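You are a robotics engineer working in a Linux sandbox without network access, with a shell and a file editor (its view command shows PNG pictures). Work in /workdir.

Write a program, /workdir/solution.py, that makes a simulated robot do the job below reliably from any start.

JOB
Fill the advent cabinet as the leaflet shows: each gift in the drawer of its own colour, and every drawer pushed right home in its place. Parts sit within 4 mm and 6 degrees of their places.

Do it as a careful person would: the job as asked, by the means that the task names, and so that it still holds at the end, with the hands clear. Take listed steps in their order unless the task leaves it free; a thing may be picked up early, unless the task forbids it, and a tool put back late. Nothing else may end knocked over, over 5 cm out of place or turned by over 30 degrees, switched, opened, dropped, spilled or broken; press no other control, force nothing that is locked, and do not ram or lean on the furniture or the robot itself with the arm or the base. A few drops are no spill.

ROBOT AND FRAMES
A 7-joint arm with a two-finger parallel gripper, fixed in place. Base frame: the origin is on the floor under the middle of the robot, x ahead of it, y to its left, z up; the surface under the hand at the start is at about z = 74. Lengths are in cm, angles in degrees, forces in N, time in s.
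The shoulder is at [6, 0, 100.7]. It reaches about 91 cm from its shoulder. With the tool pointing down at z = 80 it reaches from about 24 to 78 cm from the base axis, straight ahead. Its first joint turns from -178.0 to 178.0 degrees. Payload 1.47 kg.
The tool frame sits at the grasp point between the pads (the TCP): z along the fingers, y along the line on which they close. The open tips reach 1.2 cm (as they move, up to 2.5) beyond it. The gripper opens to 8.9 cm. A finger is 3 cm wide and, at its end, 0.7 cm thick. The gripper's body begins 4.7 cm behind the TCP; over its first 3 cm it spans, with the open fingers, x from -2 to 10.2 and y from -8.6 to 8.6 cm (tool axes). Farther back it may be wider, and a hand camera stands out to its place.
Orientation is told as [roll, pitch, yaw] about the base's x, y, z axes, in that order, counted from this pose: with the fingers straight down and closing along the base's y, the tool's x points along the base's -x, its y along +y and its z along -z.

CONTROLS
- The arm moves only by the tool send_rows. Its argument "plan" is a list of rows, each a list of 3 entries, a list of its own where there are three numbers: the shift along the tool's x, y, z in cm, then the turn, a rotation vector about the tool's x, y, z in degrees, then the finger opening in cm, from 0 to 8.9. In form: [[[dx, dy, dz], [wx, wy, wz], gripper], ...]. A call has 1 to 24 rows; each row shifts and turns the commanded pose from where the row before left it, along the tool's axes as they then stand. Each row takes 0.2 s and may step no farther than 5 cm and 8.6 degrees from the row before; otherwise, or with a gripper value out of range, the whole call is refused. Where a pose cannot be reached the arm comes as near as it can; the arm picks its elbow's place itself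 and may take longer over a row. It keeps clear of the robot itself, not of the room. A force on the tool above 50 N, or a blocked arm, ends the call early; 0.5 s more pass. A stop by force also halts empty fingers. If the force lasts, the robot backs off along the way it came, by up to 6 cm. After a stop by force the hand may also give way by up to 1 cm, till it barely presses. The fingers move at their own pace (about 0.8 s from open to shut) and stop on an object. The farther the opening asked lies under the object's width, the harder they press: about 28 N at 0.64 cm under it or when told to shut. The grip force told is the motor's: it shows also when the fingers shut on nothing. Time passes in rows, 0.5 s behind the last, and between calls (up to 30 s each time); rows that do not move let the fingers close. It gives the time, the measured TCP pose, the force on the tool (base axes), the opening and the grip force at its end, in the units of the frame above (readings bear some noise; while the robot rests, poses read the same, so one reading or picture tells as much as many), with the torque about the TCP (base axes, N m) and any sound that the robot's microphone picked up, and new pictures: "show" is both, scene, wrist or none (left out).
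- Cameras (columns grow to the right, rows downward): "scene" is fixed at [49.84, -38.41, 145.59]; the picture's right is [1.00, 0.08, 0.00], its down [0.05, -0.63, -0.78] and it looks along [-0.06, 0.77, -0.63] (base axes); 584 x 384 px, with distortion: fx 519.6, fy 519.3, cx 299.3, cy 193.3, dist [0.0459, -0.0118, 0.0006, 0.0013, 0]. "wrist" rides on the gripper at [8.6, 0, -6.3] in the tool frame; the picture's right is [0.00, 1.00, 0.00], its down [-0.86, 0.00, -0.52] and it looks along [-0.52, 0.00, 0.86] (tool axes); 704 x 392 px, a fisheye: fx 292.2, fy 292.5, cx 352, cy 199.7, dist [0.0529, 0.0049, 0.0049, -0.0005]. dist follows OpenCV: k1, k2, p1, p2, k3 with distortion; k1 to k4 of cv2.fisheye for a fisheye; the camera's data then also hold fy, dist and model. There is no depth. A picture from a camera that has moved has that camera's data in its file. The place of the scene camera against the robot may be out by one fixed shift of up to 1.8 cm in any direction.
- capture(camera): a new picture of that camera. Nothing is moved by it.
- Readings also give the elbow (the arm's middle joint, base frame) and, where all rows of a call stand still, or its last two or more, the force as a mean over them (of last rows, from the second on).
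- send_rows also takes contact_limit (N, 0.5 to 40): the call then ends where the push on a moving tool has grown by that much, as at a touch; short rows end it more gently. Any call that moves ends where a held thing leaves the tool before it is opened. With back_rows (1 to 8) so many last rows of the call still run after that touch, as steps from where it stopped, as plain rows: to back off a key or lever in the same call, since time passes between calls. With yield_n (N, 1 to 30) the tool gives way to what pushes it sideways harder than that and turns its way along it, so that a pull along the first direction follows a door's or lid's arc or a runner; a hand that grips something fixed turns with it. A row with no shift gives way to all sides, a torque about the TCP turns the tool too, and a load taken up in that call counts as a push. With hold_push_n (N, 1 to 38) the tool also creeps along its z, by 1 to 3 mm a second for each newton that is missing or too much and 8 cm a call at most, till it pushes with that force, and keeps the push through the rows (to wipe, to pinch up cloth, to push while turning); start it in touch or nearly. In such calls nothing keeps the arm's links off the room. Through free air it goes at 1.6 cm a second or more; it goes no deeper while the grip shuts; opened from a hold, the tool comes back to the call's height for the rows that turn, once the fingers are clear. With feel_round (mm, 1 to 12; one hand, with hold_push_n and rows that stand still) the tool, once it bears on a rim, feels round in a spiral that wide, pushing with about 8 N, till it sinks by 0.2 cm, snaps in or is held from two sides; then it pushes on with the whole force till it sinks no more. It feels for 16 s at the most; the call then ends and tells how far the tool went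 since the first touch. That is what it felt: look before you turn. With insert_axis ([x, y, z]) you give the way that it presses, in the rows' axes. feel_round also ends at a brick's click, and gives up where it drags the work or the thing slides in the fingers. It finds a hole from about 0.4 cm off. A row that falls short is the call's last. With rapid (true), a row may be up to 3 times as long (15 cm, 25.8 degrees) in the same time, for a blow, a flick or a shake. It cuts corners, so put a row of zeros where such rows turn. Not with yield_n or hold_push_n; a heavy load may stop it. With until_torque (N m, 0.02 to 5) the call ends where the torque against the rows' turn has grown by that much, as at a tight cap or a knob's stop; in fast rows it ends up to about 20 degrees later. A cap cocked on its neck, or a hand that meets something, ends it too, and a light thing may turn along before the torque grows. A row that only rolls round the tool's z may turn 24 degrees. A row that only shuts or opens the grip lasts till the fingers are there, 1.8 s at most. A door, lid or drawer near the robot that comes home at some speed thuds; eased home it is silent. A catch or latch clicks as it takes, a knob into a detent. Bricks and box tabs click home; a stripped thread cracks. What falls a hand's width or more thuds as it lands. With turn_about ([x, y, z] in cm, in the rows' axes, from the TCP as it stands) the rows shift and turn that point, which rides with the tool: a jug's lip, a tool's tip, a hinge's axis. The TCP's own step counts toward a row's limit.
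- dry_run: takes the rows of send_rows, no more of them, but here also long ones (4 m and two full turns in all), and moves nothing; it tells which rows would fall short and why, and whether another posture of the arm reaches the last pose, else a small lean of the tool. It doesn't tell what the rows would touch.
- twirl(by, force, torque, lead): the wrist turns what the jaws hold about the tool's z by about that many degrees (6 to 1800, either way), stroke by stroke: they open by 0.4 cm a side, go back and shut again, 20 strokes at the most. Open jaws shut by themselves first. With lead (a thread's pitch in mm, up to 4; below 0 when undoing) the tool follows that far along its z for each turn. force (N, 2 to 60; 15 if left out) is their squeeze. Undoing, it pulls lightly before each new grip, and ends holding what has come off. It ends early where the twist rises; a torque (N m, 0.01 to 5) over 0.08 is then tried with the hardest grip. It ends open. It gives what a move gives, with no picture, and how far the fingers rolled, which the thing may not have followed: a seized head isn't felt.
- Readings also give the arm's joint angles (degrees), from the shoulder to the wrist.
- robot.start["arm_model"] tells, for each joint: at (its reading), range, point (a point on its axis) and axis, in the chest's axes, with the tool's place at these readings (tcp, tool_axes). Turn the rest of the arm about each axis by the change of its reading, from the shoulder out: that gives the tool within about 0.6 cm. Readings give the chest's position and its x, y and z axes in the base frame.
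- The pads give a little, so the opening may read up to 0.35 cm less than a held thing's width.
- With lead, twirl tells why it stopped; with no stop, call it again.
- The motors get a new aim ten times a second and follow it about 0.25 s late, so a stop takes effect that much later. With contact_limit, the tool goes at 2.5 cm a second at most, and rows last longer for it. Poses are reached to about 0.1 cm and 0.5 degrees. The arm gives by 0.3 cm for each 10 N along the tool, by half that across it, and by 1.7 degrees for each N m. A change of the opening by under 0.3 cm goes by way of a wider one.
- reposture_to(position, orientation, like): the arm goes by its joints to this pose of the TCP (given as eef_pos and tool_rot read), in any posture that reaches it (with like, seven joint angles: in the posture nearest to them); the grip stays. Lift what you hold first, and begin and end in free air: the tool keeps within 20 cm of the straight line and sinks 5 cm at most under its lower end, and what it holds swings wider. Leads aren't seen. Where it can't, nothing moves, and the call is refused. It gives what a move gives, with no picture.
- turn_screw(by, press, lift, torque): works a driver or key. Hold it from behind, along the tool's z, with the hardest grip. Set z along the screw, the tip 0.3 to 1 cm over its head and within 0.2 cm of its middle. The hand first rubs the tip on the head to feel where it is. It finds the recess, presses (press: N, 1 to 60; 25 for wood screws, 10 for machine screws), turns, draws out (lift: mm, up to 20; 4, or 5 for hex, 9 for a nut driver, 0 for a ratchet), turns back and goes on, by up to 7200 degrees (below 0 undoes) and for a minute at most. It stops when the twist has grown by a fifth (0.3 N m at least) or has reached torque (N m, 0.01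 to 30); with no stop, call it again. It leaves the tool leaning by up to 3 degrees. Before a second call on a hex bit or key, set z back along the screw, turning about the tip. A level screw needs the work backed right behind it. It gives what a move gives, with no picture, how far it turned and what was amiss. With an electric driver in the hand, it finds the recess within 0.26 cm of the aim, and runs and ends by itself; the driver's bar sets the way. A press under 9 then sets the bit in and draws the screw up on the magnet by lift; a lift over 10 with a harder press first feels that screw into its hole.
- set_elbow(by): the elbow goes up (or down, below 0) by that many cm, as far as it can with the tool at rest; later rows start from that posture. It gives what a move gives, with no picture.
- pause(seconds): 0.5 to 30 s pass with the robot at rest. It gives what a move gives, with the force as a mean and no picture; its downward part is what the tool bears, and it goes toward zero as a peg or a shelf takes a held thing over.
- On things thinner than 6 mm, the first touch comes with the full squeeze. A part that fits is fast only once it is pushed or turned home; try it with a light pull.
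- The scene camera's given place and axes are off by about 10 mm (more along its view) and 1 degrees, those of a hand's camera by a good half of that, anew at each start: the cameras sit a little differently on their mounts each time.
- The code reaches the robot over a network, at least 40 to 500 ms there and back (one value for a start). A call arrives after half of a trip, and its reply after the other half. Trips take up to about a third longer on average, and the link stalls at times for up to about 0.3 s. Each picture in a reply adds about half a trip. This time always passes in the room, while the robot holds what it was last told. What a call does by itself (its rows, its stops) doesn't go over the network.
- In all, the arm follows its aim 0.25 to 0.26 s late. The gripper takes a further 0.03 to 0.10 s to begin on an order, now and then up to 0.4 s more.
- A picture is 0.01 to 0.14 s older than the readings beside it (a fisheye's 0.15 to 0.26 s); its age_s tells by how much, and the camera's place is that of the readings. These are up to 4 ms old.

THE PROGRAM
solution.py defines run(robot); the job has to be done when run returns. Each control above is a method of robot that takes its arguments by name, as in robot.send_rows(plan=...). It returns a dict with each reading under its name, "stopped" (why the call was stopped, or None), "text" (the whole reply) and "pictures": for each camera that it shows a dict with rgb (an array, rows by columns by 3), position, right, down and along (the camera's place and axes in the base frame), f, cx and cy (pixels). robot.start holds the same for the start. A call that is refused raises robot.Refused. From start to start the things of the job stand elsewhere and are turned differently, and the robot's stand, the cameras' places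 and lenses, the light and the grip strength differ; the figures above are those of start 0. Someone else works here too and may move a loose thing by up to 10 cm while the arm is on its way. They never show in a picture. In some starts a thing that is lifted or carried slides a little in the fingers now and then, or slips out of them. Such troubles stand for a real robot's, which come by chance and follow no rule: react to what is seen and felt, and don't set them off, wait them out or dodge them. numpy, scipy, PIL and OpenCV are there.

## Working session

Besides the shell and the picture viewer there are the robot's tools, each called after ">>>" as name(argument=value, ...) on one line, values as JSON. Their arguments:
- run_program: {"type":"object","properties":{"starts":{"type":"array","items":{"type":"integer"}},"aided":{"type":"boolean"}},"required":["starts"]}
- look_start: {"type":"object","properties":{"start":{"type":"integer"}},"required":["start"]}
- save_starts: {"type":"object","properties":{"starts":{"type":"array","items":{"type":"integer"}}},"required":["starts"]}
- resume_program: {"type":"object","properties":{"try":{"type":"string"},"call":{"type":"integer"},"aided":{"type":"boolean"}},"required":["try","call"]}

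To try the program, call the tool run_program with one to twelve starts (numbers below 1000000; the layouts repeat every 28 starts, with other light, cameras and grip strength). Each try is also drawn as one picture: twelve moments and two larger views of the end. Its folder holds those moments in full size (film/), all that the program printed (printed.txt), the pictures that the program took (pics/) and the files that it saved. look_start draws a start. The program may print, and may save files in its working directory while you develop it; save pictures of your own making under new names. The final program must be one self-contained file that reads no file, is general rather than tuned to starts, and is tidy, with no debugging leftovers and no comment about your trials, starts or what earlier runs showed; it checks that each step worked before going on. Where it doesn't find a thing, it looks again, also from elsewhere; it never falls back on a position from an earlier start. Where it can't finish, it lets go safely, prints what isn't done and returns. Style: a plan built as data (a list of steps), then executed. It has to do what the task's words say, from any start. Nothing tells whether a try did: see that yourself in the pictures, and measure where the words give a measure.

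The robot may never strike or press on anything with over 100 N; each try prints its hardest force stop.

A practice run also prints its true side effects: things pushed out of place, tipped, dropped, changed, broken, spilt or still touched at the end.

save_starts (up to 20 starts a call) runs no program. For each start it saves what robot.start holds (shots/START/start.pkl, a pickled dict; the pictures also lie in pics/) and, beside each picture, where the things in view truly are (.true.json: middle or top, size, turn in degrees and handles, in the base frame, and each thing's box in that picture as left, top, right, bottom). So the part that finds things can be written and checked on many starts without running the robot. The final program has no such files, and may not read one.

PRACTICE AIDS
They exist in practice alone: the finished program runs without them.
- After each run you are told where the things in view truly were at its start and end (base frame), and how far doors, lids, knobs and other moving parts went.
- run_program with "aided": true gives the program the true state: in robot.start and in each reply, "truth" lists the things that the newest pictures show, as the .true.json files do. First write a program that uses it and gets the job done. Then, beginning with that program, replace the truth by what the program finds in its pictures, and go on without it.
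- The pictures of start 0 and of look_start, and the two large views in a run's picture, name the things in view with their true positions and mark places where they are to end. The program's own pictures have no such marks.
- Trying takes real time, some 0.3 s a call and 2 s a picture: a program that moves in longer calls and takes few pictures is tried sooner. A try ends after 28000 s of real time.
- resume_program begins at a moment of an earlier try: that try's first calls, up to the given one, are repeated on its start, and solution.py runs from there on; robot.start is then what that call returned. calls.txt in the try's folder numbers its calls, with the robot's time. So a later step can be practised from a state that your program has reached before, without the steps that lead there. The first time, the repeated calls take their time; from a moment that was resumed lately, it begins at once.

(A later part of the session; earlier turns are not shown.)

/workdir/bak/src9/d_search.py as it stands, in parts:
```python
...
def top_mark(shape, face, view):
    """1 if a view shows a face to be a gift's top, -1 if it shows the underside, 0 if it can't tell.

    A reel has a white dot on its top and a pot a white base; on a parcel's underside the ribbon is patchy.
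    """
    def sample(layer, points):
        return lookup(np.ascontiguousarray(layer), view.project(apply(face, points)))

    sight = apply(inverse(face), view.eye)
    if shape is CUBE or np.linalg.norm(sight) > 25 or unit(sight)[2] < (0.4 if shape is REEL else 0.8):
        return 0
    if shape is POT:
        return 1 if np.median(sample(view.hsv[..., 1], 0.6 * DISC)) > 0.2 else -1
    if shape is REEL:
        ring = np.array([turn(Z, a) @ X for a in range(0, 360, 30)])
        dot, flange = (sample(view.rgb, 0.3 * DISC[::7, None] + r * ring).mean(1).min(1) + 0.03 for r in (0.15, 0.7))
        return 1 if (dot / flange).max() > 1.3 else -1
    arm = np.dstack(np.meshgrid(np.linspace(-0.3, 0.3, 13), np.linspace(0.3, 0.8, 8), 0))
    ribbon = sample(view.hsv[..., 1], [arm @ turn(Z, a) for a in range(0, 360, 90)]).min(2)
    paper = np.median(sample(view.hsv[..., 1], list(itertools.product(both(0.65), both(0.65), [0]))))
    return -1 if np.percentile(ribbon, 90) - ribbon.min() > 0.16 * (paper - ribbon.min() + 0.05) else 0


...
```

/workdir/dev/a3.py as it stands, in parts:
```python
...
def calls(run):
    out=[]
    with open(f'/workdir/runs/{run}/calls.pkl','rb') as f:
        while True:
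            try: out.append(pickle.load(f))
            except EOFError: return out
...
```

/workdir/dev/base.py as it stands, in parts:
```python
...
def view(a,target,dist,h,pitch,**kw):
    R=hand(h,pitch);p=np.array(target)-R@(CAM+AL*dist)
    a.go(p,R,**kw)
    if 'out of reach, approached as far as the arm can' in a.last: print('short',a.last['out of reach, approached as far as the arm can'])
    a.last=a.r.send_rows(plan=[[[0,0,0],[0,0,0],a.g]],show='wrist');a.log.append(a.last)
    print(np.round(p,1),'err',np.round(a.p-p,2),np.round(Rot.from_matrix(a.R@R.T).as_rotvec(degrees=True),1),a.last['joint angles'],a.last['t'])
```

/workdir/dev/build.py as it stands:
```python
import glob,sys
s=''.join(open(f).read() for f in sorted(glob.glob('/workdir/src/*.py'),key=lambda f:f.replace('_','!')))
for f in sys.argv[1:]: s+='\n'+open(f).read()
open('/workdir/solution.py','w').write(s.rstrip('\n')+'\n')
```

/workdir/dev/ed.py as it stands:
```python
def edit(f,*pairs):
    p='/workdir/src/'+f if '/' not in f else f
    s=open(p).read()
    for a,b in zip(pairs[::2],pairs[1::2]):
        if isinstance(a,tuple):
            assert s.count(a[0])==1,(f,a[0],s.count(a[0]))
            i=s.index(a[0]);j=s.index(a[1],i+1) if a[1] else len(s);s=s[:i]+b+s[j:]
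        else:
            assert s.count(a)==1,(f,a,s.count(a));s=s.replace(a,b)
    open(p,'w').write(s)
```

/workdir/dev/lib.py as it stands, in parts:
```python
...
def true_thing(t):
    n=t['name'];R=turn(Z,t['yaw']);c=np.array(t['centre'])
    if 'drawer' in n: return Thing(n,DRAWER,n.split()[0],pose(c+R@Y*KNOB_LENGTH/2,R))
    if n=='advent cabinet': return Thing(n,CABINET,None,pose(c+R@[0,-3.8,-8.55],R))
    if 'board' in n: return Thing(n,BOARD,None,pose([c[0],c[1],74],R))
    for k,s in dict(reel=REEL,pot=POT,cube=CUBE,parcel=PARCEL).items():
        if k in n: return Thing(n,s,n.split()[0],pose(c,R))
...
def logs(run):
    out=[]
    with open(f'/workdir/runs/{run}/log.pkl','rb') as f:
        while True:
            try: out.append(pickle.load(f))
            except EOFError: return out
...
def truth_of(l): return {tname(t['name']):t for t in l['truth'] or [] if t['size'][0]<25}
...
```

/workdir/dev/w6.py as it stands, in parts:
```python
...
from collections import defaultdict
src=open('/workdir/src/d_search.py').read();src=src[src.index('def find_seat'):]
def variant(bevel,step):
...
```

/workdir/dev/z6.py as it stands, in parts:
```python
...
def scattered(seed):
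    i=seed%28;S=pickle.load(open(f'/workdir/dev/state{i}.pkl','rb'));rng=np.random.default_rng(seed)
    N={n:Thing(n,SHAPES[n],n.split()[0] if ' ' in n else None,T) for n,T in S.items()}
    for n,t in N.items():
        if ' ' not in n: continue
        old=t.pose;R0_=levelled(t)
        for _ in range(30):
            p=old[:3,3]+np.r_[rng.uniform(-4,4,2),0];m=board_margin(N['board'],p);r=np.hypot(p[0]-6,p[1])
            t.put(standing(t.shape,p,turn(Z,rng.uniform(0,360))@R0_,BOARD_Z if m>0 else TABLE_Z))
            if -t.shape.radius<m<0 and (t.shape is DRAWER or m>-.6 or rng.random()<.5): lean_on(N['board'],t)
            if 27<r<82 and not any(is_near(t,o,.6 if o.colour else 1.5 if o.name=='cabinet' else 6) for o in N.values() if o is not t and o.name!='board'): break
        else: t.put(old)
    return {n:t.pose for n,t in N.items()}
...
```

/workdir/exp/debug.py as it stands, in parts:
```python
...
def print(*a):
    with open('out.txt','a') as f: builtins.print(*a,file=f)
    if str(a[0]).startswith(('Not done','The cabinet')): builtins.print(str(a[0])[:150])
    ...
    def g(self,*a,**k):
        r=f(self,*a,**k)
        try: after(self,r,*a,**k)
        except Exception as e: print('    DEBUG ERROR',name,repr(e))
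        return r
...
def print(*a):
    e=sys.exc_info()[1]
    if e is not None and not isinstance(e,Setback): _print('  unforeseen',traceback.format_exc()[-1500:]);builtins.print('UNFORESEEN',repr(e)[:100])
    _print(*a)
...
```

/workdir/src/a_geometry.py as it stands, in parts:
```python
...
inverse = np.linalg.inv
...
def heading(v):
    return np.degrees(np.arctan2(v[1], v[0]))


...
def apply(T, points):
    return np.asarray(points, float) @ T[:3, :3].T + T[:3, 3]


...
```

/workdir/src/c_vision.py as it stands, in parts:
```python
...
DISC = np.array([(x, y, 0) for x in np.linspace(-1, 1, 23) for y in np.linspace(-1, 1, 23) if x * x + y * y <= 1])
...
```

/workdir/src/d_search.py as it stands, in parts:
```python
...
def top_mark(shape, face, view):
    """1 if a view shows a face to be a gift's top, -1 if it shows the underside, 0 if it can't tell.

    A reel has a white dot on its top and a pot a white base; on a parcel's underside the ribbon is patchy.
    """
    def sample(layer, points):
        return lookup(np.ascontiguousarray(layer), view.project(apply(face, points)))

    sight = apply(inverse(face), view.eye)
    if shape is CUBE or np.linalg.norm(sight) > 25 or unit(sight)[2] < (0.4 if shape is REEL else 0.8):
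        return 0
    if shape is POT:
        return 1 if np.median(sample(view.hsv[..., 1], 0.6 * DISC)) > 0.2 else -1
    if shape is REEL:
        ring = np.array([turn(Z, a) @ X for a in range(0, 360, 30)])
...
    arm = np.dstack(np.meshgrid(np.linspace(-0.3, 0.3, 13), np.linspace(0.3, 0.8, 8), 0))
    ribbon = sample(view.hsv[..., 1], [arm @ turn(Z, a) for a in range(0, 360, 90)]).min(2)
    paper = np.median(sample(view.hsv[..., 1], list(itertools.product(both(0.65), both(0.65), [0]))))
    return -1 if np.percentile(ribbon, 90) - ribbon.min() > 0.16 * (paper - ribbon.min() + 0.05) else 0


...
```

View /tmp/v.png

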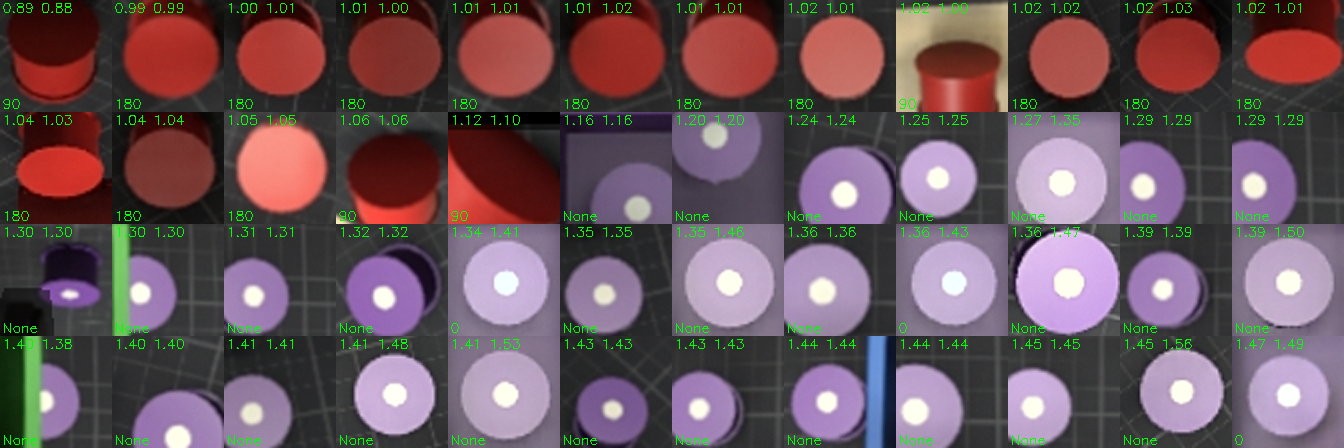

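```bash
cd /workdir; cat > /tmp/e2.py <<'EOF'
import sys; sys.path.insert(0,'/workdir/dev')
from ed import edit
edit('d_search.py',
 '''        dot, flange = (sample(view.rgb, 0.3 * DISC[::7, None] + r * ring).mean(1).min(1) + 0.03 for r in (0.15, 0.7))
        return 1 if (dot / flange).max() > 1.3 else -1''',
 '''        dot, flange = (sample(view.rgb[..., 1], 0.3 * DISC[::7, None] + r * ring).mean(1) + 0.03 for r in (0.15, 0.7))
        return 1 if (dot / flange).max() > 1.15 else -1''')
EOF
python /tmp/e2.py; grep -n "dot / flange" -B2 src/d_search.py; cd dev; cat a3.py | head -12; OMP_NUM_THREADS=1 python - <<'EOF'
from a3 import *
C=calls('032_start129')
for i in range(445,457):
    r=C[i];t=truth_of(r);g=t.get('teal gift');d=t.get('teal drawer')
    print(i,r['by'][-4:],np.array(r['eef_pos']),np.array(r['tool_rot']),r['opening'],r['grasp_force'],np.array(r['wrist_force']),(r['stopped'] or '')[:40],g and (g['centre'],g['tilt']),d and d['centre'])
EOF
```

```text
201-        ring = np.array([turn(Z, a) @ X for a in range(0, 360, 30)])
202-        dot, flange = (sample(view.rgb[..., 1], 0.3 * DISC[::7, None] + r * ring).mean(1) + 0.03 for r in (0.15, 0.7))
203:        return 1 if (dot / flange).max() > 1.15 else -1
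from lib import *
def calls(run):
    out=[]
    with open(f'/workdir/runs/{run}/calls.pkl','rb') as f:
        while True:
            try: out.append(pickle.load(f))
            except EOFError: return out
if __name__=='__main__':
    C=calls(sys.argv[1]);K=Kinematics(pickle.load(open('/workdir/shots/2/start.pkl','rb')))
    a,b=int(sys.argv[2]),int(sys.argv[3]);st=int(sys.argv[4]) if len(sys.argv)>4 else 1
    for i in range(a,b,st):
        c=C[i];print(i,'%.1f'%c['t'],K.parameters(toolof(c)).round(1),np.round(c['joint angles']).astype(int),'el',np.round(c['elbow']).astype(int),c['opening'],np.array(c['wrist_force']),(c['stopped'] or '')[:30])
445 ['pick', 'move', 'follow', 'send'] [17.3  49.54 80.61] [  0.2   0.  -98.9] 2.45 28.1 [0.5 0.2 0. ]  ([17.3, 49.3, 77.7], 1) [30.1, 39.5, 76.7]
446 ['travel', 'move', 'follow', 'send'] [29.94 40.37 87.36] [   0.2    0.1 -170.5] 2.45 28.1 [0.8 0.2 0. ]  ([29.8, 40.3, 84.5], 1) [30.1, 39.5, 76.7]
447 ['look', 'picture', 'rest', 'send'] [29.94 40.37 87.33] [   0.2    0.1 -170.5] 2.45 27.5 [ 0.6 -0.9 -0.4]  ([29.8, 40.3, 84.5], 1) [30.1, 39.5, 76.7]
448 ['pack', 'move', 'follow', 'send'] [30.34 40.31 83.34] [   0.2    0.1 -171. ] 2.45 28.1 [ 0.2 -0.2 -1.1]  ([30.1, 40.3, 80.5], 1) [30.1, 39.5, 76.7]
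449 ['pack', 'settle', 'follow', 'send'] [30.   40.49 83.42] [   0.1   -0.4 -171.4] 2.45 28.0 [0.  0.  0.2]  ([29.8, 40.5, 80.6], 1) [30.1, 39.5, 76.7]
450 ['feel_down', 'move', 'follow', 'send'] [30.04 40.71 80.46] [  -0.1    0.1 -171. ] 2.45 27.6 [ 1.  -0.6 -0.5]  ([29.9, 40.7, 77.6], 1) [30.1, 39.5, 76.7]
451 ['let_go', 'set_grip', 'rest', 'send'] [30.05 40.71 80.53] [  -0.2    0.1 -171. ] 2.93 0.1 [ 0.6 -0.6  1. ]  ([30.6, 40.0, 76.8], 58) [30.1, 39.5, 76.7]
452 ['pack', 'move', 'follow', 'send'] [30.01 40.5  87.25] [  -0.2    0.1 -171. ] 2.93 0.0 [ 0.3 -0.1 -0.2]  ([30.7, 39.4, 76.5], 91) [30.1, 39.5, 76.7]
453 ['travel', 'move', 'follow', 'send'] [30.76 34.99 84.97] [ -0.2  29.8 -81.4] 2.93 0.2 [ 0.2  0.3 -0.1]  ([30.7, 39.4, 76.5], 91) [30.1, 39.5, 76.7]
454 ['travel', 'set_grip', 'rest', 'send'] [30.75 34.98 84.97] [ -0.2  29.8 -81.4] 6.52 0.1 [-0.1  0.1  0.3]  ([30.7, 39.4, 76.5], 91) [30.1, 39.5, 76.7]
455 ['look', 'picture', 'rest', 'send'] [30.75 34.98 84.97] [ -0.2  29.8 -81.4] 6.52 0.0 [ 0.8 -0.5 -0.1]  ([30.7, 39.4, 76.5], 91) [30.1, 39.5, 76.7]
456 ['travel', 'move', 'follow', 'send'] [30.35 34.25 99.02] [   0.1   25.1 -125.2] 6.52 0.0 [-1.   0.4 -0.5]  ([30.7, 39.4, 76.5], 91) [30.1, 39.5, 76.7]
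```

```bash
cd /workdir/dev; cat ../src/e_arm.py | sed -n 95,190p; OMP_NUM_THREADS=1 python - <<'EOF'
from a3 import *
L=logs('032_start129')
for i in (69,70,71,72):
    T=L[i]['state']['teal drawer'][0];print(i,T[:3,3],heading(T[:3,0]),true_thing(truth_of(L[i])['teal drawer']).place,truth_of(L[i])['teal drawer']['yaw'])
C=calls('032_start129')
for i in range(445,453): print(np.array(C[i]['joint angles']),C[i]['t'])
EOF
```

```text
        return pose(self.cartesian(radius, bearing, z), turn(Z, bearing) @ from_rotvec((roll, pitch, 0)) @ hand(spin))

    def raised(self, T, height):
        """The pose brought to a height; far out, the hand leans outward as much as the arm's length needs."""
        T = shifted(T, Z * (height - T[2, 3]))
        outward = turn(Z, self.polar(T[:3, 3])[1]) @ -Y
        options = [pose(T[:3, 3], turn(outward, lean) @ T[:3, :3]) for lean in range(0, 41, 5)]
        return next((P for P in options if self.stretch(P) < FULL_STRETCH - 0.3), T)

    def arc(self, A, B, level, via):
        """Poses on the way from A (left out) by the places via to B. It goes round the robot and never winds the wrist up.

        The hand's lean keeps to the arm, or with level it spins along with the hand, so that a load doesn't tip.
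        """
        a, b = self.parameters(A), self.parameters(B)
        marks = np.array([a[:2], *map(self.polar, via), b[:2]])
        along = lengths_along(marks * (1, np.radians(marks[:, 0].max())))
        angle = abs(b[1] + b[5] - a[1] - a[5]) + np.linalg.norm((b - a)[3:5]) * (0.3 if level else 1)
        way = np.linspace(a, b, int(max(along[-1] / STRIDE, angle / 7.5)) + 2)
        way[:, :2] = np.transpose([np.interp(np.linspace(0, along[-1], len(way)), along, m) for m in marks.T])
        if level:
            leans = np.linspace(*[turn(Z, -p[5])[:2, :2] @ p[3:5] for p in (a, b)], len(way))
            way[:, 3:5] = [turn(Z, p[5])[:2, :2] @ lean for p, lean in zip(way, leans)]
        return [self.from_parameters(*p) for p in way[1:]]


def lengths_along(points):
    """The length of the way through the points, up to each of them."""
    return np.cumsum([0, *np.linalg.norm(np.diff(points, axis=0), axis=1) + 1e-9])


def between(A, B, share):
    return pose(A[:3, 3] + (B[:3, 3] - A[:3, 3]) * share, A[:3, :3] @ from_rotvec(rotvec(A[:3, :3].T @ B[:3, :3]) * share))


def line(A, B, step=STRIDE, swing=8.4):
    """Poses on the straight way from A (left out) to B, at most step cm and swing degrees apart."""
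    distance, angle = apart(A, B)
    n = int(max(distance / step, angle / swing)) + 1
    return [between(A, B, k / n) for k in range(1, n + 1)]


class Arm:
    """Sends moves to the robot and keeps its last readings."""

    def __init__(self, robot):
        self.robot, self.grip = robot, WIDE_OPEN
        self.note(robot.start)

    def note(self, reading):
        turned = Rotation.from_euler("xyz", reading["tool_rot"], degrees=True).as_matrix()
        self.reading, self.opening, self.joints = reading, reading["opening"], np.array(reading["joint angles"])
        self.pose = pose(reading["eef_pos"], turned @ REST_AXES)

    def send(self, rows, **options):
        """Gives True if all rows ran."""
        for first in range(0, len(rows), 24):
            self.note(self.robot.send_rows(plan=rows[first:first + 24], **options))
            if self.reading["stopped"] or any(key.startswith("out of reach") for key in self.reading):
                return False
        return True

    def rest(self, rows=1, **options):
        return self.send([[[0, 0, 0], [0, 0, 0], self.grip]] * rows, **options)

        self.grip = float(np.clip(opening, 0, WIDE_OPEN))
        self.rest(2)

    def follow(self, poses, pace=4.0, swing=8.4, **options):
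        """Go through the poses, at most pace cm and swing degrees in a row."""
        rows, now = [], self.pose
        for target in poses:
            for T in line(now, target, pace, swing):
                step = inverse(now) @ T
                rows.append([step[:3, 3].tolist(), rotvec(step[:3, :3]).tolist(), self.grip])
                now = T
        return self.send(rows, **options)

    def settle(self, T, within):
        """Take out an error that is left at a pose."""
        distance, angle = apart(self.pose, T)
        if distance > within or angle > 8 * within:
            self.follow([T], 0.5)

    def reposture(self, T, joints):
        """Go to a pose by the joints. Gives False if the robot won't."""
        angles = Rotation.from_matrix(T[:3, :3] @ REST_AXES).as_euler("xyz", degrees=True)
        try:
            self.note(self.robot.reposture_to(position=T[:3, 3].tolist(), orientation=angles.tolist(), like=joints.tolist()))
        except self.robot.Refused:
            return False
        return True

69 [30.05 40.42 76.7 ] 9.257957948616266 [29.96 40.39 76.7 ] 9.0
70 [30.05 40.42 76.7 ] 9.257957948616266 [29.96 40.39 76.7 ] 9.0
71 [30.01 40.33 76.7 ] 8.882855609139716 [29.96 40.39 76.7 ] 9.0
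72 [30.02 40.4  76.7 ] 8.729005399825166 [29.96 40.39 76.7 ] 9.0
[ 58.8  21.5  19.1 119.1 -10.8  41.    3.8] 1028.7
[ 52.3   6.9   7.2 125.   -1.4  48.3  50.9] 1032.8
[ 52.3   7.    7.2 125.   -1.4  48.2  50.9] 1033.8
[ 52.   11.5   7.  126.8  -2.4  42.   51.7] 1036.1
[ 52.1  11.5   7.2 126.6  -1.7  42.4  52. ] 1037.1
[ 52.4  15.2   7.1 127.6  -3.   37.3  52.6] 1040.0
[ 52.4  15.1   7.1 127.6  -3.   37.3  52.5] 1041.4
[ 51.6   7.1   7.9 125.1  -1.3  47.7  51.3] 1043.4
```

```bash
cd /workdir/dev; OMP_NUM_THREADS=1 timeout 300 python - <<'EOF'
from a3 import *
E=[]
for d in sorted(glob.glob('/workdir/runs/032_start*')):
    C=calls(d.split('/')[-1])
    for i,r in enumerate(C[:-2]):
        if 'pack' in r['by'][-5:] and 'let_go' in r['by'] and 'set_down' not in r['by']:
            t0,t1=truth_of(C[i-1]),truth_of(C[i+1])
            for n,g in t0.items():
                dn=n.split()[0]+' drawer'
                if 'gift' in n and 77<g['centre'][2]<78.5 and dn in t0 and n in t1:
                    D=true_thing(t0[dn]);E.append((*apply(inverse(D.pose),g['centre'])[:2],*apply(inverse(D.pose),t1[n]['centre'])[:2],t1[n]['tilt']))
E=np.array(E);print(len(E),E.mean(0),E.std(0));print(E[np.argsort(-np.hypot(E[:,2],E[:,3]-.1))][:14])
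EOF
```

```text
86 [0.01 0.1  0.01 0.12 1.06] [0.11 0.1  0.2  0.37 9.76]
[[-0.01  0.32  0.58 -1.09 91.  ]
 [ 0.05  0.09  0.12  1.36  0.  ]
 [-0.05 -0.   -0.41  1.28  0.  ]
 [-0.04  0.02  0.    1.15  0.  ]
 [ 0.16  0.03 -0.06  1.12  0.  ]
 [ 0.03  0.04  0.76  0.76  0.  ]
 [ 0.07  0.02 -0.85  0.37  0.  ]
 [ 0.11  0.04 -0.33 -0.51  0.  ]
 [ 0.02  0.08 -0.16 -0.53  0.  ]
 [-0.27 -0.05 -0.28 -0.47  0.  ]
 [-0.03  0.01  0.4   0.57  0.  ]
 [-0.02  0.01  0.14  0.69  0.  ]
 [ 0.26  0.01  0.16 -0.48  0.  ]
 [ 0.08 -0.05  0.09 -0.46  0.  ]]
```

```bash
cd /workdir/dev; OMP_NUM_THREADS=1 python a3.py 032_start147 216 232; sed -n 1,94p ../src/e_arm.py
```

```text
216 505.9 [ 57.8  33.   78.1 -29.5   3.3 -96.6] [ 80  52 -47  94   9  54 101] el [ 14  24 116] 6.51 [ 0.3 -0.5 -0.3] 
217 508.0 [ 57.8  33.   78.2 -29.5   3.2 -96.6] [ 80  52 -47  94   9  54 101] el [ 14  24 116] 4.8 [-0.2 -0.5 -0.6] 
218 509.4 [ 57.7  33.   79.8 -29.5   3.2 -96.6] [ 80  51 -48  94   8  56 101] el [ 14  24 116] 4.8 [ 0.1 -0.2 -0.1] 
219 510.4 [ 57.7  33.   79.8 -29.5   3.2 -96.6] [ 80  51 -48  94   8  56 101] el [ 14  24 116] 4.8 [-0.9 -0.4 -0.3] 
220 516.4 [ 41.1  36.1  84.4 -26.8 -13.  -64.2] [144  16 -98 147 -27  30  98] el [  3   9 129] 4.8 [-0.2  0.  -0.2] 
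221 522.0 [ 39.1  49.7  84.4 -14.7 -26.2 -29.5] [ 175   23 -112  164   11    3   34] el [ -3   6 128] 4.8 [-0.8 -0.4  0.2] 
222 525.8 [ 40.7  57.5  85.7  -7.  -29.  -13.9] [ 175   28 -101  156   74   12  -35] el [ -7   6 127] 4.8 [ 0.3 -1.   0.1] 
223 528.6 [ 39.7  52.9  84.4 -11.3 -27.7 -22. ] [169  30 -95 158  69   9 -20] el [ -7   8 126] 4.8 [ 0.2 -0.2 -0.1] 
224 529.5 [ 39.7  52.9  84.4 -11.3 -27.7 -22. ] [169  30 -95 158  69   9 -20] el [ -7   8 126] 4.8 [0.6 0.1 0.3] 
225 530.5 [ 39.7  52.9  84.4 -11.3 -27.7 -22. ] [169  30 -95 158  69   9 -20] el [ -7   8 126] 4.8 [ 0.   0.  -0.4] 
226 535.9 [ 46.6  27.5  81.8  20.4 -21.6  43.3] [ 141  -15 -116  143   42   13  -89] el [ 17  -2 128] 4.8 [-0.2  0.9 -0.1] 
227 539.4 [ 47.5  28.2  78.2  19.9 -22.2  42.6] [ 150  -25 -124  142   36    4  -87] el [ 21  -4 126] 4.8 [ 0.5  0.2 -0.1] stopped in row 12: the force o
228 541.0 [ 47.5  28.2  78.2  19.9 -22.2  42.6] [ 150  -25 -124  142   36    4  -87] el [ 21  -4 126] 6.54 [-0.1  0.  -0.4] 
229 542.6 [ 46.1  26.6  85.   20.8 -21.2  44.4] [ 130   -5 -108  143   49   23  -93] el [ 12   0 130] 6.54 [-1.1  1.   0.4] 
230 545.8 [ 46.1  26.6  85.   20.7 -21.3  44.3] [ 27   2  -4 142  56  27 -98] el [ 12   2 130] 6.54 [0.8 0.1 0.2] 
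231 549.6 [ 42.   26.5  98.9   0.1 -25.2  -0. ] [  4 -29  21 148  19  35 -14] el [ -4   1 128] 6.54 [-0.8  0.8  0. ] 
# ---------------------------------------------------------------- the arm

REST_AXES = np.diag([-1.0, 1.0, -1.0])
WRIST_LENGTH, FULL_STRETCH = 24.7, 72.0
MAST = np.array([-10.0, 16.0])   # where the robot's own mast stands
STRIDE = 3.0


def hand(towards, pitch=0.0):
    """Tool axes with the camera on the side of this heading, and the fingers tipped that way by pitch."""
    return turn(Z, towards) @ turn(Y, -pitch) @ np.diag([1.0, -1.0, -1.0])


class Kinematics:
    """The arm's model. Its plain postures have the elbow about upright and the wrist untwisted."""

    AGILITY = np.array([1, 1, 0.3, 1, 1, 1, 1])

    def __init__(self, start):
        model, chest = start["arm_model"], np.array(start["chest position"])
        self.zero = np.array(model["at"])
        self.points, self.axes = np.array(model["point"]) + chest, unit(np.array(model["axis"]))
        self.tool = pose(np.array(model["tcp"]) + chest, np.array(model["tool_axes"]).T)
        self.shoulder = self.points[0]
        self.low, self.high = (np.array(model["range"]) + [10, -10]).T
        self.low[2:], self.high[2:5], self.high[6] = (-45, 31, -140, -30, -173), (45, 173, 140), 173

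    def forward(self, joints):
        """The tool's pose, and a point on each joint's axis with its direction."""
        R, t = np.eye(3), np.zeros(3)
        points, axes = np.empty((7, 3)), np.empty((7, 3))
        for i in range(7):
            points[i], axes[i] = R @ self.points[i] + t, R @ self.axes[i]
            R = R @ turn(self.axes[i], joints[i] - self.zero[i])
            t = points[i] - R @ self.points[i]
        return pose(t, R) @ self.tool, points, axes

    def polar(self, point):
        """The distance and the bearing of a point from the shoulder, seen from above."""
        offset = point[:2] - self.shoulder[:2]
        return np.linalg.norm(offset), heading(offset)

    def cartesian(self, radius, bearing, z):
        return turn(Z, bearing) @ X * radius + [*self.shoulder[:2], z]

    def stretch(self, T):
        """How far the wrist is from the shoulder."""
        return np.linalg.norm(apply(T, (0, 0, -WRIST_LENGTH)) - self.shoulder)

    def solve(self, T, seed):
        """The posture near the seed that reaches a pose with room to spare, or None."""
        joints = np.array(seed, float)
        joints[2] /= 2
        for _ in range(25):
            now, points, axes = self.forward(joints)
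            turn_left = 0.5 * np.cross(now[:3, :3].T, T[:3, :3].T).sum(0)
            error = np.r_[(T[:3, 3] - now[:3, 3]) / 30, turn_left]
            if np.abs(error).max() < 1e-3:
                fits = (joints >= self.low).all() and (joints <= self.high).all() and apart(now, T)[1] < 1
                from_mast = np.linalg.norm(np.linspace(points[3], points[5], 6)[:, :2] - MAST, axis=1)
                return joints if fits and (from_mast > np.linspace(8.5, 12, 6)).all() else None
            J = np.vstack([np.cross(axes, now[:3, 3] - points).T / 30, axes.T]) * self.AGILITY
            step = self.AGILITY * (J.T @ np.linalg.solve(J @ J.T + 1e-4 * np.eye(6), error))
            joints += np.degrees(step) * min(1, 0.6 / np.abs(step).max())
        return None

    def posture(self, T):
        """A posture for a pose, or None."""
        if self.stretch(T) > FULL_STRETCH:
            return None
        radius, bearing = self.polar(apply(T, (0, 0, -WRIST_LENGTH)))
        shoulder, elbow = np.interp(radius, [20, 50, 72], [-30, 20, 65]), np.interp(radius, [20, 50, 72], [155, 105, 45])
        bend = turn(Y, shoulder + elbow).T @ turn(Z, bearing).T @ T[:3, 2]
        flexion = angle_between(bend, Z)
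        roll, spin = np.clip(heading(bend), -100, 100) * min(1, flexion / 25), self.parameters(T)[5]
        return self.solve(T, [bearing, shoulder, 0, elbow, roll, max(10, flexion), -spin - roll / 2])

    def track(self, poses):
        """The postures along a way, or None if the arm can't follow it."""
        postures = [self.posture(poses[0])]
        for T in poses[1:]:
            if postures[-1] is None:
                break
            postures.append(self.solve(T, postures[-1]))
        return None if postures[-1] is None else postures

    def parameters(self, T):
        """A tool pose as the arm sees it: radius, bearing, height, two angles of lean, and the hand's spin."""
        radius, bearing = self.polar(T[:3, 3])
        R = turn(Z, bearing).T @ T[:3, :3]
        lean = align(-Z, R[:, 2])
        return np.array([radius, bearing, T[2, 3], *rotvec(lean)[:2], heading(lean.T @ R[:, 0])])

    def from_parameters(self, radius, bearing, z, roll, pitch, spin):
```

```bash
cd /workdir; python dev/build.py; python dev/unused.py; cp solution.py bak/solution_033.py; cp -r src bak/src10; grep -c -i "truth\|pickle\|open(" solution.py
```

```text
def run
2338
0
```

>>> run_program(starts=[134,135,136,137,138,139,140,141,142,143,144,145])

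```text
start 134: the program ran to its end; ended at 1440 s after 647 calls; force stops 0; side effects: none; picture: runs/033_start134/film.png
truly, at the start (base frame, cm): advent cabinet middle [47.9, 48.8, 83.1], turned 76.0 degrees; red drawer middle [23.1, 51.8, 76.7], turned 130.0 degrees; red ribbon reel middle [30.8, 39.2, 75.8], turned -26.0 degrees; green drawer middle [40.0, 18.1, 76.7], turned -45.0 degrees; green ink cube middle [14.6, 45.3, 75.8], turned 179.0 degrees; yellow drawer middle [54.6, 16.7, 76.7], turned -88.0 degrees; yellow glitter pot middle [41.1, 27.8, 75.9], turned 178.0 degrees; blue drawer middle [9.1, 49.0, 76.7], turned -45.0 degrees; blue tiny parcel middle [5.2, 54.3, 74.9], turned 16.0 degrees; pink drawer middle [42.3, 7.6, 76.7], turned 111.0 degrees; pink ink cube middle [57.4, 7.8, 74.9], turned 91.0 degrees; teal drawer middle [13.1, 61.9, 76.4], turned -171.0 degrees; teal glitter pot middle [8.3, 36.1, 75.2], turned -45.0 degrees; orange drawer middle [21.8, 38.1, 76.7], turned -105.0 degrees; orange tiny parcel middle [31.7, 14.8, 74.9], turned 135.0 degrees; purple drawer middle [52.0, 31.8, 76.7], turned 46.0 degrees
truly, at the end (base frame, cm): advent cabinet middle [41.1, 43.8, 83.5], turned -45.0 degrees; red drawer middle [34.3, 48.2, 84.5], turned -45.0 degrees; green drawer middle [38.0, 44.4, 84.5], turned -45.0 degrees; yellow drawer middle [41.7, 40.6, 84.5], turned -45.0 degrees; blue drawer middle [45.5, 36.9, 84.5], turned -45.0 degrees; pink drawer middle [34.3, 48.2, 80.3], turned -45.0 degrees; teal drawer middle [38.0, 44.4, 80.3], turned -45.0 degrees; orange drawer middle [41.7, 40.7, 80.3], turned -45.0 degrees; purple drawer middle [45.5, 36.8, 80.3], turned -45.0 degrees; black project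 board middle [33.6, 36.4, 74.4], turned -45.0 degrees
find the things
stand the cabinet on the board
put the red gift into its drawer
centre the red gift
slide the red drawer into its cell
push the red drawer home
put the green gift into its drawer
centre the green gift
slide the green drawer into its cell
push the green drawer home
put the yellow gift into its drawer
centre the yellow gift
slide the yellow drawer into its cell
push the yellow drawer home
put the blue gift into its drawer
centre the blue gift
slide the blue drawer into its cell
  the blue drawer slipped out of the fingers
put the blue gift into its drawer
  the fingers didn't close squarely on the blue drawer
put the blue gift into its drawer
centre the blue gift
  the blue gift doesn't stand in its drawer
put the blue gift into its drawer
centre the blue gift
  the blue gift doesn't stand in its drawer
put the blue gift into its drawer
centre the blue gift
  the blue drawer can't be gripped as it lies
centre the blue gift
slide the blue drawer into its cell
push the blue drawer home
put the pink gift into its drawer
  the pink gift can't be gripped as it lies
put the pink gift into its drawer
  there is no free way
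put the pink gift into its drawer
  there is no free way
put the pink gift into its drawer
  the pink gift can't be gripped as it lies
put the pink gift into its drawer
  there is no free way
put the pink gift into its drawer
  there is no free way
put the pink gift into its drawer
centre the pink gift
slide the pink drawer into its cell
push the pink drawer home
put the teal gift into its drawer
centre the teal gift
slide the teal drawer into its cell
push the teal drawer home
put the orange gift into its drawer
centre the orange gift
slide the orange drawer into its cell
push the orange drawer home
put the purple gift into its drawer
centre the purple gift
slide the purple drawer into its cell
push the purple drawer home
check the cabinet
The cabinet is filled.

start 135: the program ran to its end; ended at 1067 s after 529 calls; force stops 0; side effects: none; picture: runs/033_start135/film.png
truly, at the start (base frame, cm): advent cabinet middle [49.8, 52.9, 83.3], turned 46.0 degrees; red drawer middle [30.3, 64.4, 76.7], turned -33.0 degrees; red ribbon reel middle [30.5, 40.3, 75.8], turned 120.0 degrees; green drawer middle [44.8, 31.8, 76.7], turned 43.0 degrees; green ink cube middle [58.6, 66.2, 74.9], turned 36.0 degrees; yellow drawer middle [64.4, 33.4, 76.7], turned -142.0 degrees; yellow glitter pot middle [8.2, 74.4, 75.0], turned 15.0 degrees; blue drawer middle [17.5, 61.8, 76.7], turned -44.0 degrees; blue tiny parcel middle [23.9, 43.4, 74.9], turned 50.0 degrees; pink drawer middle [51.6, 23.1, 76.7], turned -162.0 degrees; pink ink cube middle [21.8, 55.4, 75.8], turned -69.0 degrees; teal drawer middle [21.2, 74.9, 76.7], turned 159.0 degrees; teal glitter pot middle [34.0, 32.0, 75.0], turned -38.0 degrees; orange drawer middle [15.1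, 52.4, 76.3], turned 40.0 degrees; orange tiny parcel middle [37.3, 59.9, 75.8], turned 174.0 degrees; purple drawer middle [56.3, 41.1, 76.7], turned -179.0 degrees
truly, at the end (base frame, cm): advent cabinet middle [57.5, 41.9, 83.5], turned -46.0 degrees; red drawer middle [50.7, 46.5, 84.5], turned -46.0 degrees; green drawer middle [54.4, 42.7, 84.5], turned -46.0 degrees; yellow drawer middle [58.1, 38.8, 84.5], turned -46.0 degrees; blue drawer middle [61.8, 34.9, 84.5], turned -46.0 degrees; pink drawer middle [50.8, 46.5, 80.3], turned -46.0 degrees; teal drawer middle [54.4, 42.7, 80.3], turned -46.0 degrees; orange drawer middle [58.1, 38.8, 80.3], turned -46.0 degrees; purple drawer middle [61.8, 34.9, 80.3], turned -46.0 degrees; black project board middle [40.7, 50.6, 74.4], turned -45.0 degrees
find the things
stand the cabinet on the board
put the red gift into its drawer
  the red gift can't be gripped as it lies
put the red gift into its drawer
centre the red gift
slide the red drawer into its cell
push the red drawer home
push the red drawer home
put the green gift into its drawer
centre the green gift
slide the green drawer into its cell
push the green drawer home
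put the yellow gift into its drawer
centre the yellow gift
slide the yellow drawer into its cell
push the yellow drawer home
put the blue gift into its drawer
centre the blue gift
slide the blue drawer into its cell
push the blue drawer home
put the pink gift into its drawer
centre the pink gift
slide the pink drawer into its cell
push the pink drawer home
put the teal gift into its drawer
centre the teal gift
slide the teal drawer into its cell
push the teal drawer home
put the orange gift into its drawer
centre the orange gift
slide the orange drawer into its cell
push the orange drawer home
put the purple gift into its drawer
centre the purple gift
slide the purple drawer into its cell
push the purple drawer home
check the cabinet
The cabinet is filled.

start 136: the program ran to its end; ended at 1305 s after 531 calls; force stops 0; side effects: none; picture: runs/033_start136/film.png
truly, at the start (base frame, cm): advent cabinet middle [45.7, 56.6, 83.1], turned 30.0 degrees; red drawer middle [23.6, 58.9, 76.7], turned 69.0 degrees; red ribbon reel middle [32.1, 47.7, 75.8], turned 15.0 degrees; green drawer middle [39.5, 37.4, 76.7], turned -128.0 degrees; green ink cube middle [25.7, 25.3, 74.9], turned 46.0 degrees; yellow drawer middle [56.5, 30.1, 76.7], turned -53.0 degrees; yellow glitter pot middle [18.0, 38.1, 75.9], turned -72.0 degrees; blue drawer middle [4.1, 74.0, 75.8], turned -157.0 degrees; blue tiny parcel middle [11.7, 44.3, 75.8], turned 39.0 degrees; pink drawer middle [43.4, 21.0, 76.7], turned 61.0 degrees; pink ink cube middle [29.5, 66.7, 75.8], turned -73.0 degrees; teal drawer middle [13.0, 66.9, 76.7], turned 71.0 degrees; teal glitter pot middle [7.5, 53.0, 75.9], turned 154.0 degrees; orange drawer middle [16.5, 53.4, 76.7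], turned -131.0 degrees; orange tiny parcel middle [31.7, 25.0, 75.8], turned 14.0 degrees; purple drawer middle [49.2, 34.4, 76.7], turned -45.0 degrees
truly, at the end (base frame, cm): advent cabinet middle [40.4, 51.3, 83.5], turned -45.0 degrees; red drawer middle [33.5, 55.7, 84.5], turned -45.0 degrees; green drawer middle [37.3, 51.9, 84.5], turned -45.0 degrees; yellow drawer middle [41.1, 48.1, 84.5], turned -45.0 degrees; blue drawer middle [44.9, 44.4, 84.5], turned -45.0 degrees; pink drawer middle [33.5, 55.7, 80.3], turned -45.0 degrees; teal drawer middle [37.2, 52.0, 80.3], turned -45.0 degrees; orange drawer middle [41.1, 48.2, 80.3], turned -45.0 degrees; purple drawer middle [44.8, 44.4, 80.3], turned -45.0 degrees; black project board middle [33.6, 43.5, 74.4], turned -45.0 degrees
find the things
stand the cabinet on the board
put the red gift into its drawer
  the red gift can't be gripped as it lies
put the red gift into its drawer
centre the red gift
slide the red drawer into its cell
push the red drawer home
put the green gift into its drawer
centre the green gift
slide the green drawer into its cell
push the green drawer home
put the yellow gift into its drawer
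centre the yellow gift
slide the yellow drawer into its cell
push the yellow drawer home
put the blue gift into its drawer
centre the blue gift
slide the blue drawer into its cell
push the blue drawer home
put the pink gift into its drawer
centre the pink gift
slide the pink drawer into its cell
push the pink drawer home
put the teal gift into its drawer
  the teal drawer slipped out of the fingers
put the teal gift into its drawer
centre the teal gift
slide the teal drawer into its cell
push the teal drawer home
put the orange gift into its drawer
centre the orange gift
slide the orange drawer into its cell
push the orange drawer home
put the purple gift into its drawer
centre the purple gift
slide the purple drawer into its cell
push the purple drawer home
check the cabinet
The cabinet is filled.

start 137: the program ran to its end; ended at 992 s after 572 calls; force stops 0; side effects: none; picture: runs/033_start137/film.png
truly, at the start (base frame, cm): advent cabinet middle [40.6, 50.5, 83.5], turned -45.0 degrees; red drawer middle [26.1, 60.6, 76.7], turned -5.0 degrees; red ribbon reel middle [28.3, 51.6, 75.8], turned -74.0 degrees; green drawer middle [33.9, 29.5, 76.7], turned -109.0 degrees; green ink cube middle [61.4, 35.3, 75.8], turned 41.0 degrees; yellow drawer middle [54.6, 23.2, 76.7], turned -154.0 degrees; yellow glitter pot middle [8.1, 64.8, 75.0], turned 84.0 degrees; blue drawer middle [4.4, 56.2, 76.7], turned 37.0 degrees; blue tiny parcel middle [31.7, 43.3, 75.8], turned -8.0 degrees; pink drawer middle [43.4, 13.4, 76.7], turned -158.0 degrees; pink ink cube middle [34.7, 39.8, 75.8], turned -156.0 degrees; teal drawer middle [17.9, 66.3, 76.7], turned 87.0 degrees; teal glitter pot middle [26.6, 24.7, 75.0], turned 79.0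 degrees; orange drawer middle [17.2, 50.5, 76.7], turned -169.0 degrees; orange tiny parcel middle [20.0, 33.1, 74.9], turned 140.0 degrees; purple drawer middle [49.2, 34.4, 76.7], turned -45.0 degrees
truly, at the end (base frame, cm): advent cabinet middle [41.0, 50.9, 83.5], turned -46.0 degrees; red drawer middle [34.0, 55.4, 84.5], turned -46.0 degrees; green drawer middle [37.8, 51.5, 84.5], turned -46.0 degrees; yellow drawer middle [41.4, 47.7, 84.5], turned -46.0 degrees; blue drawer middle [45.2, 44.0, 84.5], turned -46.0 degrees; pink drawer middle [34.2, 55.4, 80.3], turned -46.0 degrees; teal drawer middle [37.9, 51.6, 80.3], turned -46.0 degrees; teal glitter pot middle [38.5, 52.4, 79.9], turned -16.0 degrees; orange drawer middle [17.2, 50.5, 76.7], turned -169.0 degrees; orange tiny parcel middle [20.0, 33.1, 74.9], turned 140.0 degrees; purple drawer middle [49.2, 34.4, 76.7], turned -45.0 degrees; purple ribbon reel middle [41.3, 39.9, 75.8], turned -26.0 degrees; black project board middle [33.6, 43.5, 74.4], turned -45.0 degrees
find the things
stand the cabinet on the board
put the red gift into its drawer
centre the red gift
slide the red drawer into its cell
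push the red drawer home
push the red drawer home
put the green gift into its drawer
centre the green gift
slide the green drawer into its cell
push the green drawer home
put the yellow gift into its drawer
centre the yellow gift
slide the yellow drawer into its cell
push the yellow drawer home
put the blue gift into its drawer
  the blue gift slipped out of the fingers
put the blue gift into its drawer
centre the blue gift
slide the blue drawer into its cell
push the blue drawer home
put the pink gift into its drawer
centre the pink gift
slide the pink drawer into its cell
push the pink drawer home
put the teal gift into its drawer
centre the teal gift
slide the teal drawer into its cell
push the teal drawer home
put the orange gift into its drawer
  the arm was stopped on its way
  the arm was stopped on its way
  the arm was stopped on its way
  the arm was stopped on its way
  the arm was stopped on its way
  the arm was stopped on its way
  the arm was stopped on its way
  the arm was stopped on its way
  the arm was stopped on its way
  the arm was stopped on its way
  the arm was stopped on its way
  the arm was stopped on its way
  the arm was stopped on its way
  the arm was stopped on its way
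  the arm was stopped on its way
  the arm was stopped on its way
  the arm was stopped on its way
  the arm was stopped on its way
  the arm was stopped on its way
  the arm was stopped on its way
  the arm was stopped on its way
  the arm was stopped on its way
  the arm was stopped on its way
  the arm was stopped on its way
  the arm was stopped on its way
  the arm was stopped on its way
  the arm was stopped on its way
  the arm was stopped on its way
  the arm was stopped on its way
  the arm was stopped on its way
  the arm was stopped on its way
  the arm was stopped on its way
  the arm was stopped on its way
  the arm was stopped on its way
  the arm was stopped on its way
  the arm was stopped on its way
Not done: put the orange gift into its drawer; centre the orange gift; slide the orange drawer into its cell; push the orange drawer home; put the purple gift into its drawer; centre the purple gift; slide the purple drawer into its cell; push the purple drawer home; check the cabinet

start 138: the program ran to its end; ended at 1784 s after 807 calls; force stops 0; side effects: none; picture: runs/033_start138/film.png
truly, at the start (base frame, cm): advent cabinet middle [30.0, 54.1, 83.5], turned -45.0 degrees; red drawer middle [17.2, 53.5, 76.7], turned -43.0 degrees; red ribbon reel middle [51.6, 18.8, 74.9], turned 159.0 degrees; green drawer middle [29.9, 31.7, 76.7], turned -144.0 degrees; green ink cube middle [29.3, 15.9, 75.2], turned 51.0 degrees; yellow drawer middle [44.8, 31.7, 76.7], turned -45.0 degrees; yellow glitter pot middle [20.3, 70.4, 75.9], turned -17.0 degrees; blue drawer middle [-0.9, 63.2, 76.7], turned 166.0 degrees; blue tiny parcel middle [18.5, 44.9, 75.8], turned -178.0 degrees; pink drawer middle [35.6, 22.6, 76.7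], turned -45.0 degrees; pink ink cube middle [21.9, 24.1, 74.9], turned -166.0 degrees; teal drawer middle [7.7, 68.8, 76.7], turned -45.0 degrees; teal glitter pot middle [18.1, 28.0, 75.0], turned -60.0 degrees; orange drawer middle [4.7, 53.5, 76.7], turned -45.0 degrees; orange tiny parcel middle [39.3, 61.1, 74.9], turned 138.0 degrees; purple drawer middle [38.6, 37.9, 76.7], turned -45.0 degrees
truly, at the end (base frame, cm): advent cabinet middle [30.9, 54.6, 83.5], turned -44.0 degrees; red drawer middle [23.9, 59.0, 84.5], turned -44.0 degrees; green drawer middle [27.7, 55.3, 84.5], turned -44.0 degrees; yellow drawer middle [31.5, 51.5, 84.5], turned -44.0 degrees; blue drawer middle [35.3, 47.8, 84.5], turned -44.0 degrees; pink drawer middle [23.9, 59.0, 80.3], turned -44.0 degrees; teal drawer middle [27.7, 55.3, 80.3], turned -44.0 degrees; orange drawer middle [31.6, 51.5, 80.3], turned -44.0 degrees; purple drawer middle [35.4, 47.8, 80.3], turned -44.0 degrees; black project board middle [23.0, 47.0, 74.4], turned -45.0 degrees
find the things
stand the cabinet on the board
put the red gift into its drawer
  the pink gift is no longer where it was
put the red gift into its drawer
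  the red gift slipped out of the fingers
put the red gift into its drawer
centre the red gift
slide the red drawer into its cell
push the red drawer home
stand the cabinet on the board
push the red drawer home
put the green gift into its drawer
centre the green gift
slide the green drawer into its cell
push the green drawer home
put the yellow gift into its drawer
centre the yellow gift
slide the yellow drawer into its cell
  the yellow drawer has slid in the fingers
slide the yellow drawer into its cell
  the yellow gift has slid in its drawer
centre the yellow gift
slide the yellow drawer into its cell
push the yellow drawer home
put the blue gift into its drawer
  the blue drawer slipped out of the fingers
put the blue gift into its drawer
centre the blue gift
slide the blue drawer into its cell
  the arm was stopped on its way
slide the blue drawer into its cell
  the arm was stopped on its way
slide the blue drawer into its cell
  the blue gift has slid in its drawer
centre the blue gift
slide the blue drawer into its cell
  the arm was stopped on its way
slide the blue drawer into its cell
push the blue drawer home
push the blue drawer home
stand the cabinet on the board
push the blue drawer home
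put the pink gift into its drawer
centre the pink gift
slide the pink drawer into its cell
  the arm was stopped on its way
slide the pink drawer into its cell
push the pink drawer home
put the teal gift into its drawer
  the teal gift slipped out of the fingers
put the teal gift into its drawer
centre the teal gift
slide the teal drawer into its cell
push the teal drawer home
put the orange gift into its drawer
centre the orange gift
slide the orange drawer into its cell
push the orange drawer home
put the purple gift into its drawer
centre the purple gift
slide the purple drawer into its cell
push the purple drawer home
check the cabinet
push the green drawer home
The cabinet is filled.

start 139: the program ran to its end; ended at 1013 s after 499 calls; force stops 0; side effects: none; picture: runs/033_start139/film.png
truly, at the start (base frame, cm): advent cabinet middle [44.2, 54.1, 83.5], turned -45.0 degrees; red drawer middle [27.5, 61.4, 76.7], turned 103.0 degrees; red ribbon reel middle [20.2, 56.6, 75.8], turned -68.0 degrees; green drawer middle [33.0, 28.8, 76.5], turned -113.0 degrees; green ink cube middle [27.6, 50.5, 75.8], turned -44.0 degrees; yellow drawer middle [61.1, 26.9, 76.7], turned 4.0 degrees; yellow glitter pot middle [35.6, 42.1, 75.9], turned -152.0 degrees; blue drawer middle [14.9, 61.6, 76.7], turned -45.0 degrees; blue tiny parcel middle [20.4, 39.7, 74.9], turned -25.0 degrees; pink drawer middle [49.7, 22.6, 76.7], turned -45.0 degrees; pink ink cube middle [43.6, 26.9, 75.8], turned 49.0 degrees; teal drawer middle [19.9, 70.9, 76.7], turned 2.0 degrees; teal glitter pot middle [33.8, 68.3, 75.9], turned -78.0 degrees; orange drawer middle [8.4, 52.1, 76.4], turned -143.0 degrees; orange tiny parcel middle [57.4, 17.5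, 74.9], turned -7.0 degrees; purple drawer middle [52.8, 37.9, 76.7], turned -45.0 degrees
truly, at the end (base frame, cm): advent cabinet middle [44.2, 54.1, 83.5], turned -45.0 degrees; red drawer middle [37.3, 58.5, 84.5], turned -45.0 degrees; green drawer middle [41.0, 54.8, 84.5], turned -45.0 degrees; yellow drawer middle [44.8, 51.0, 84.5], turned -45.0 degrees; blue drawer middle [48.7, 47.2, 84.5], turned -45.0 degrees; pink drawer middle [37.3, 58.5, 80.3], turned -45.0 degrees; teal drawer middle [41.1, 54.8, 80.3], turned -45.0 degrees; orange drawer middle [44.8, 51.0, 80.3], turned -45.0 degrees; purple drawer middle [48.7, 47.2, 80.3], turned -45.0 degrees; black project board middle [37.1, 47.0, 74.4], turned -45.0 degrees
find the things
stand the cabinet on the board
put the red gift into its drawer
centre the red gift
slide the red drawer into its cell
push the red drawer home
put the green gift into its drawer
centre the green gift
slide the green drawer into its cell
push the green drawer home
put the yellow gift into its drawer
  the fingers didn't close squarely on the yellow gift
put the yellow gift into its drawer
centre the yellow gift
slide the yellow drawer into its cell
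push the yellow drawer home
put the blue gift into its drawer
centre the blue gift
slide the blue drawer into its cell
push the blue drawer home
put the pink gift into its drawer
centre the pink gift
slide the pink drawer into its cell
push the pink drawer home
put the teal gift into its drawer
centre the teal gift
slide the teal drawer into its cell
push the teal drawer home
put the orange gift into its drawer
centre the orange gift
slide the orange drawer into its cell
push the orange drawer home
put the purple gift into its drawer
centre the purple gift
slide the purple drawer into its cell
push the purple drawer home
check the cabinet
The cabinet is filled.

start 140: the program ran to its end; ended at 1210 s after 554 calls; force stops 0; side effects: none; picture: runs/033_start140/film.png
truly, at the start (base frame, cm): advent cabinet middle [33.7, 56.6, 83.5], turned 135.0 degrees; red drawer middle [14.0, 57.7, 76.7], turned -129.0 degrees; red ribbon reel middle [47.9, 15.2, 74.9], turned -153.0 degrees; green drawer middle [36.5, 28.7, 76.7], turned -45.0 degrees; green ink cube middle [57.2, 38.5, 75.8], turned 85.0 degrees; yellow drawer middle [51.8, 31.7, 76.7], turned -45.0 degrees; yellow glitter pot middle [4.6, 67.7, 75.0], turned 65.0 degrees; blue drawer middle [-1.9, 55.6, 76.4], turned -150.0 degrees; blue tiny parcel middle [15.7, 37.9, 74.9], turned -142.0 degrees; pink drawer middle [45.1, 24.9, 76.7], turned 75.0 degrees; teal drawer middle [11.7, 75.2, 76.4], turned 112.0 degrees; teal glitter pot middle [29.3, 50.8, 75.9], turned -133.0 degrees; orange drawer middle [9.0, 50.8, 76.7], turned -71.0 degrees; orange tiny parcel middle [32.3, 19.0, 74.9], turned -160.0 degrees; purple drawer middle [41.1, 39.6, 76.7], turned 54.0 degrees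; purple ribbon reel middle [10.3, 41.0, 74.9], turned 62.0 degrees
truly, at the end (base frame, cm): advent cabinet middle [29.7, 55.2, 83.5], turned -44.0 degrees; red drawer middle [22.7, 59.5, 84.5], turned -44.0 degrees; green drawer middle [26.5, 55.8, 84.5], turned -44.0 degrees; yellow drawer middle [30.4, 52.0, 84.5], turned -44.0 degrees; blue drawer middle [34.2, 48.4, 84.5], turned -44.0 degrees; pink drawer middle [22.7, 59.6, 80.3], turned -44.0 degrees; teal drawer middle [26.6, 55.8, 80.3], turned -44.0 degrees; orange drawer middle [30.4, 52.1, 80.3], turned -44.0 degrees; purple drawer middle [34.3, 48.3, 80.3], turned -44.0 degrees; black project board middle [30.1, 47.0, 74.4], turned -45.0 degrees
find the things
stand the cabinet on the board
put the red gift into its drawer
centre the red gift
  the red drawer can't be gripped as it lies
centre the red gift
slide the red drawer into its cell
push the red drawer home
put the green gift into its drawer
centre the green gift
slide the green drawer into its cell
push the green drawer home
put the yellow gift into its drawer
centre the yellow gift
slide the yellow drawer into its cell
push the yellow drawer home
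put the blue gift into its drawer
centre the blue gift
slide the blue drawer into its cell
push the blue drawer home
put the pink gift into its drawer
centre the pink gift
slide the pink drawer into its cell
push the pink drawer home
put the teal gift into its drawer
centre the teal gift
slide the teal drawer into its cell
push the teal drawer home
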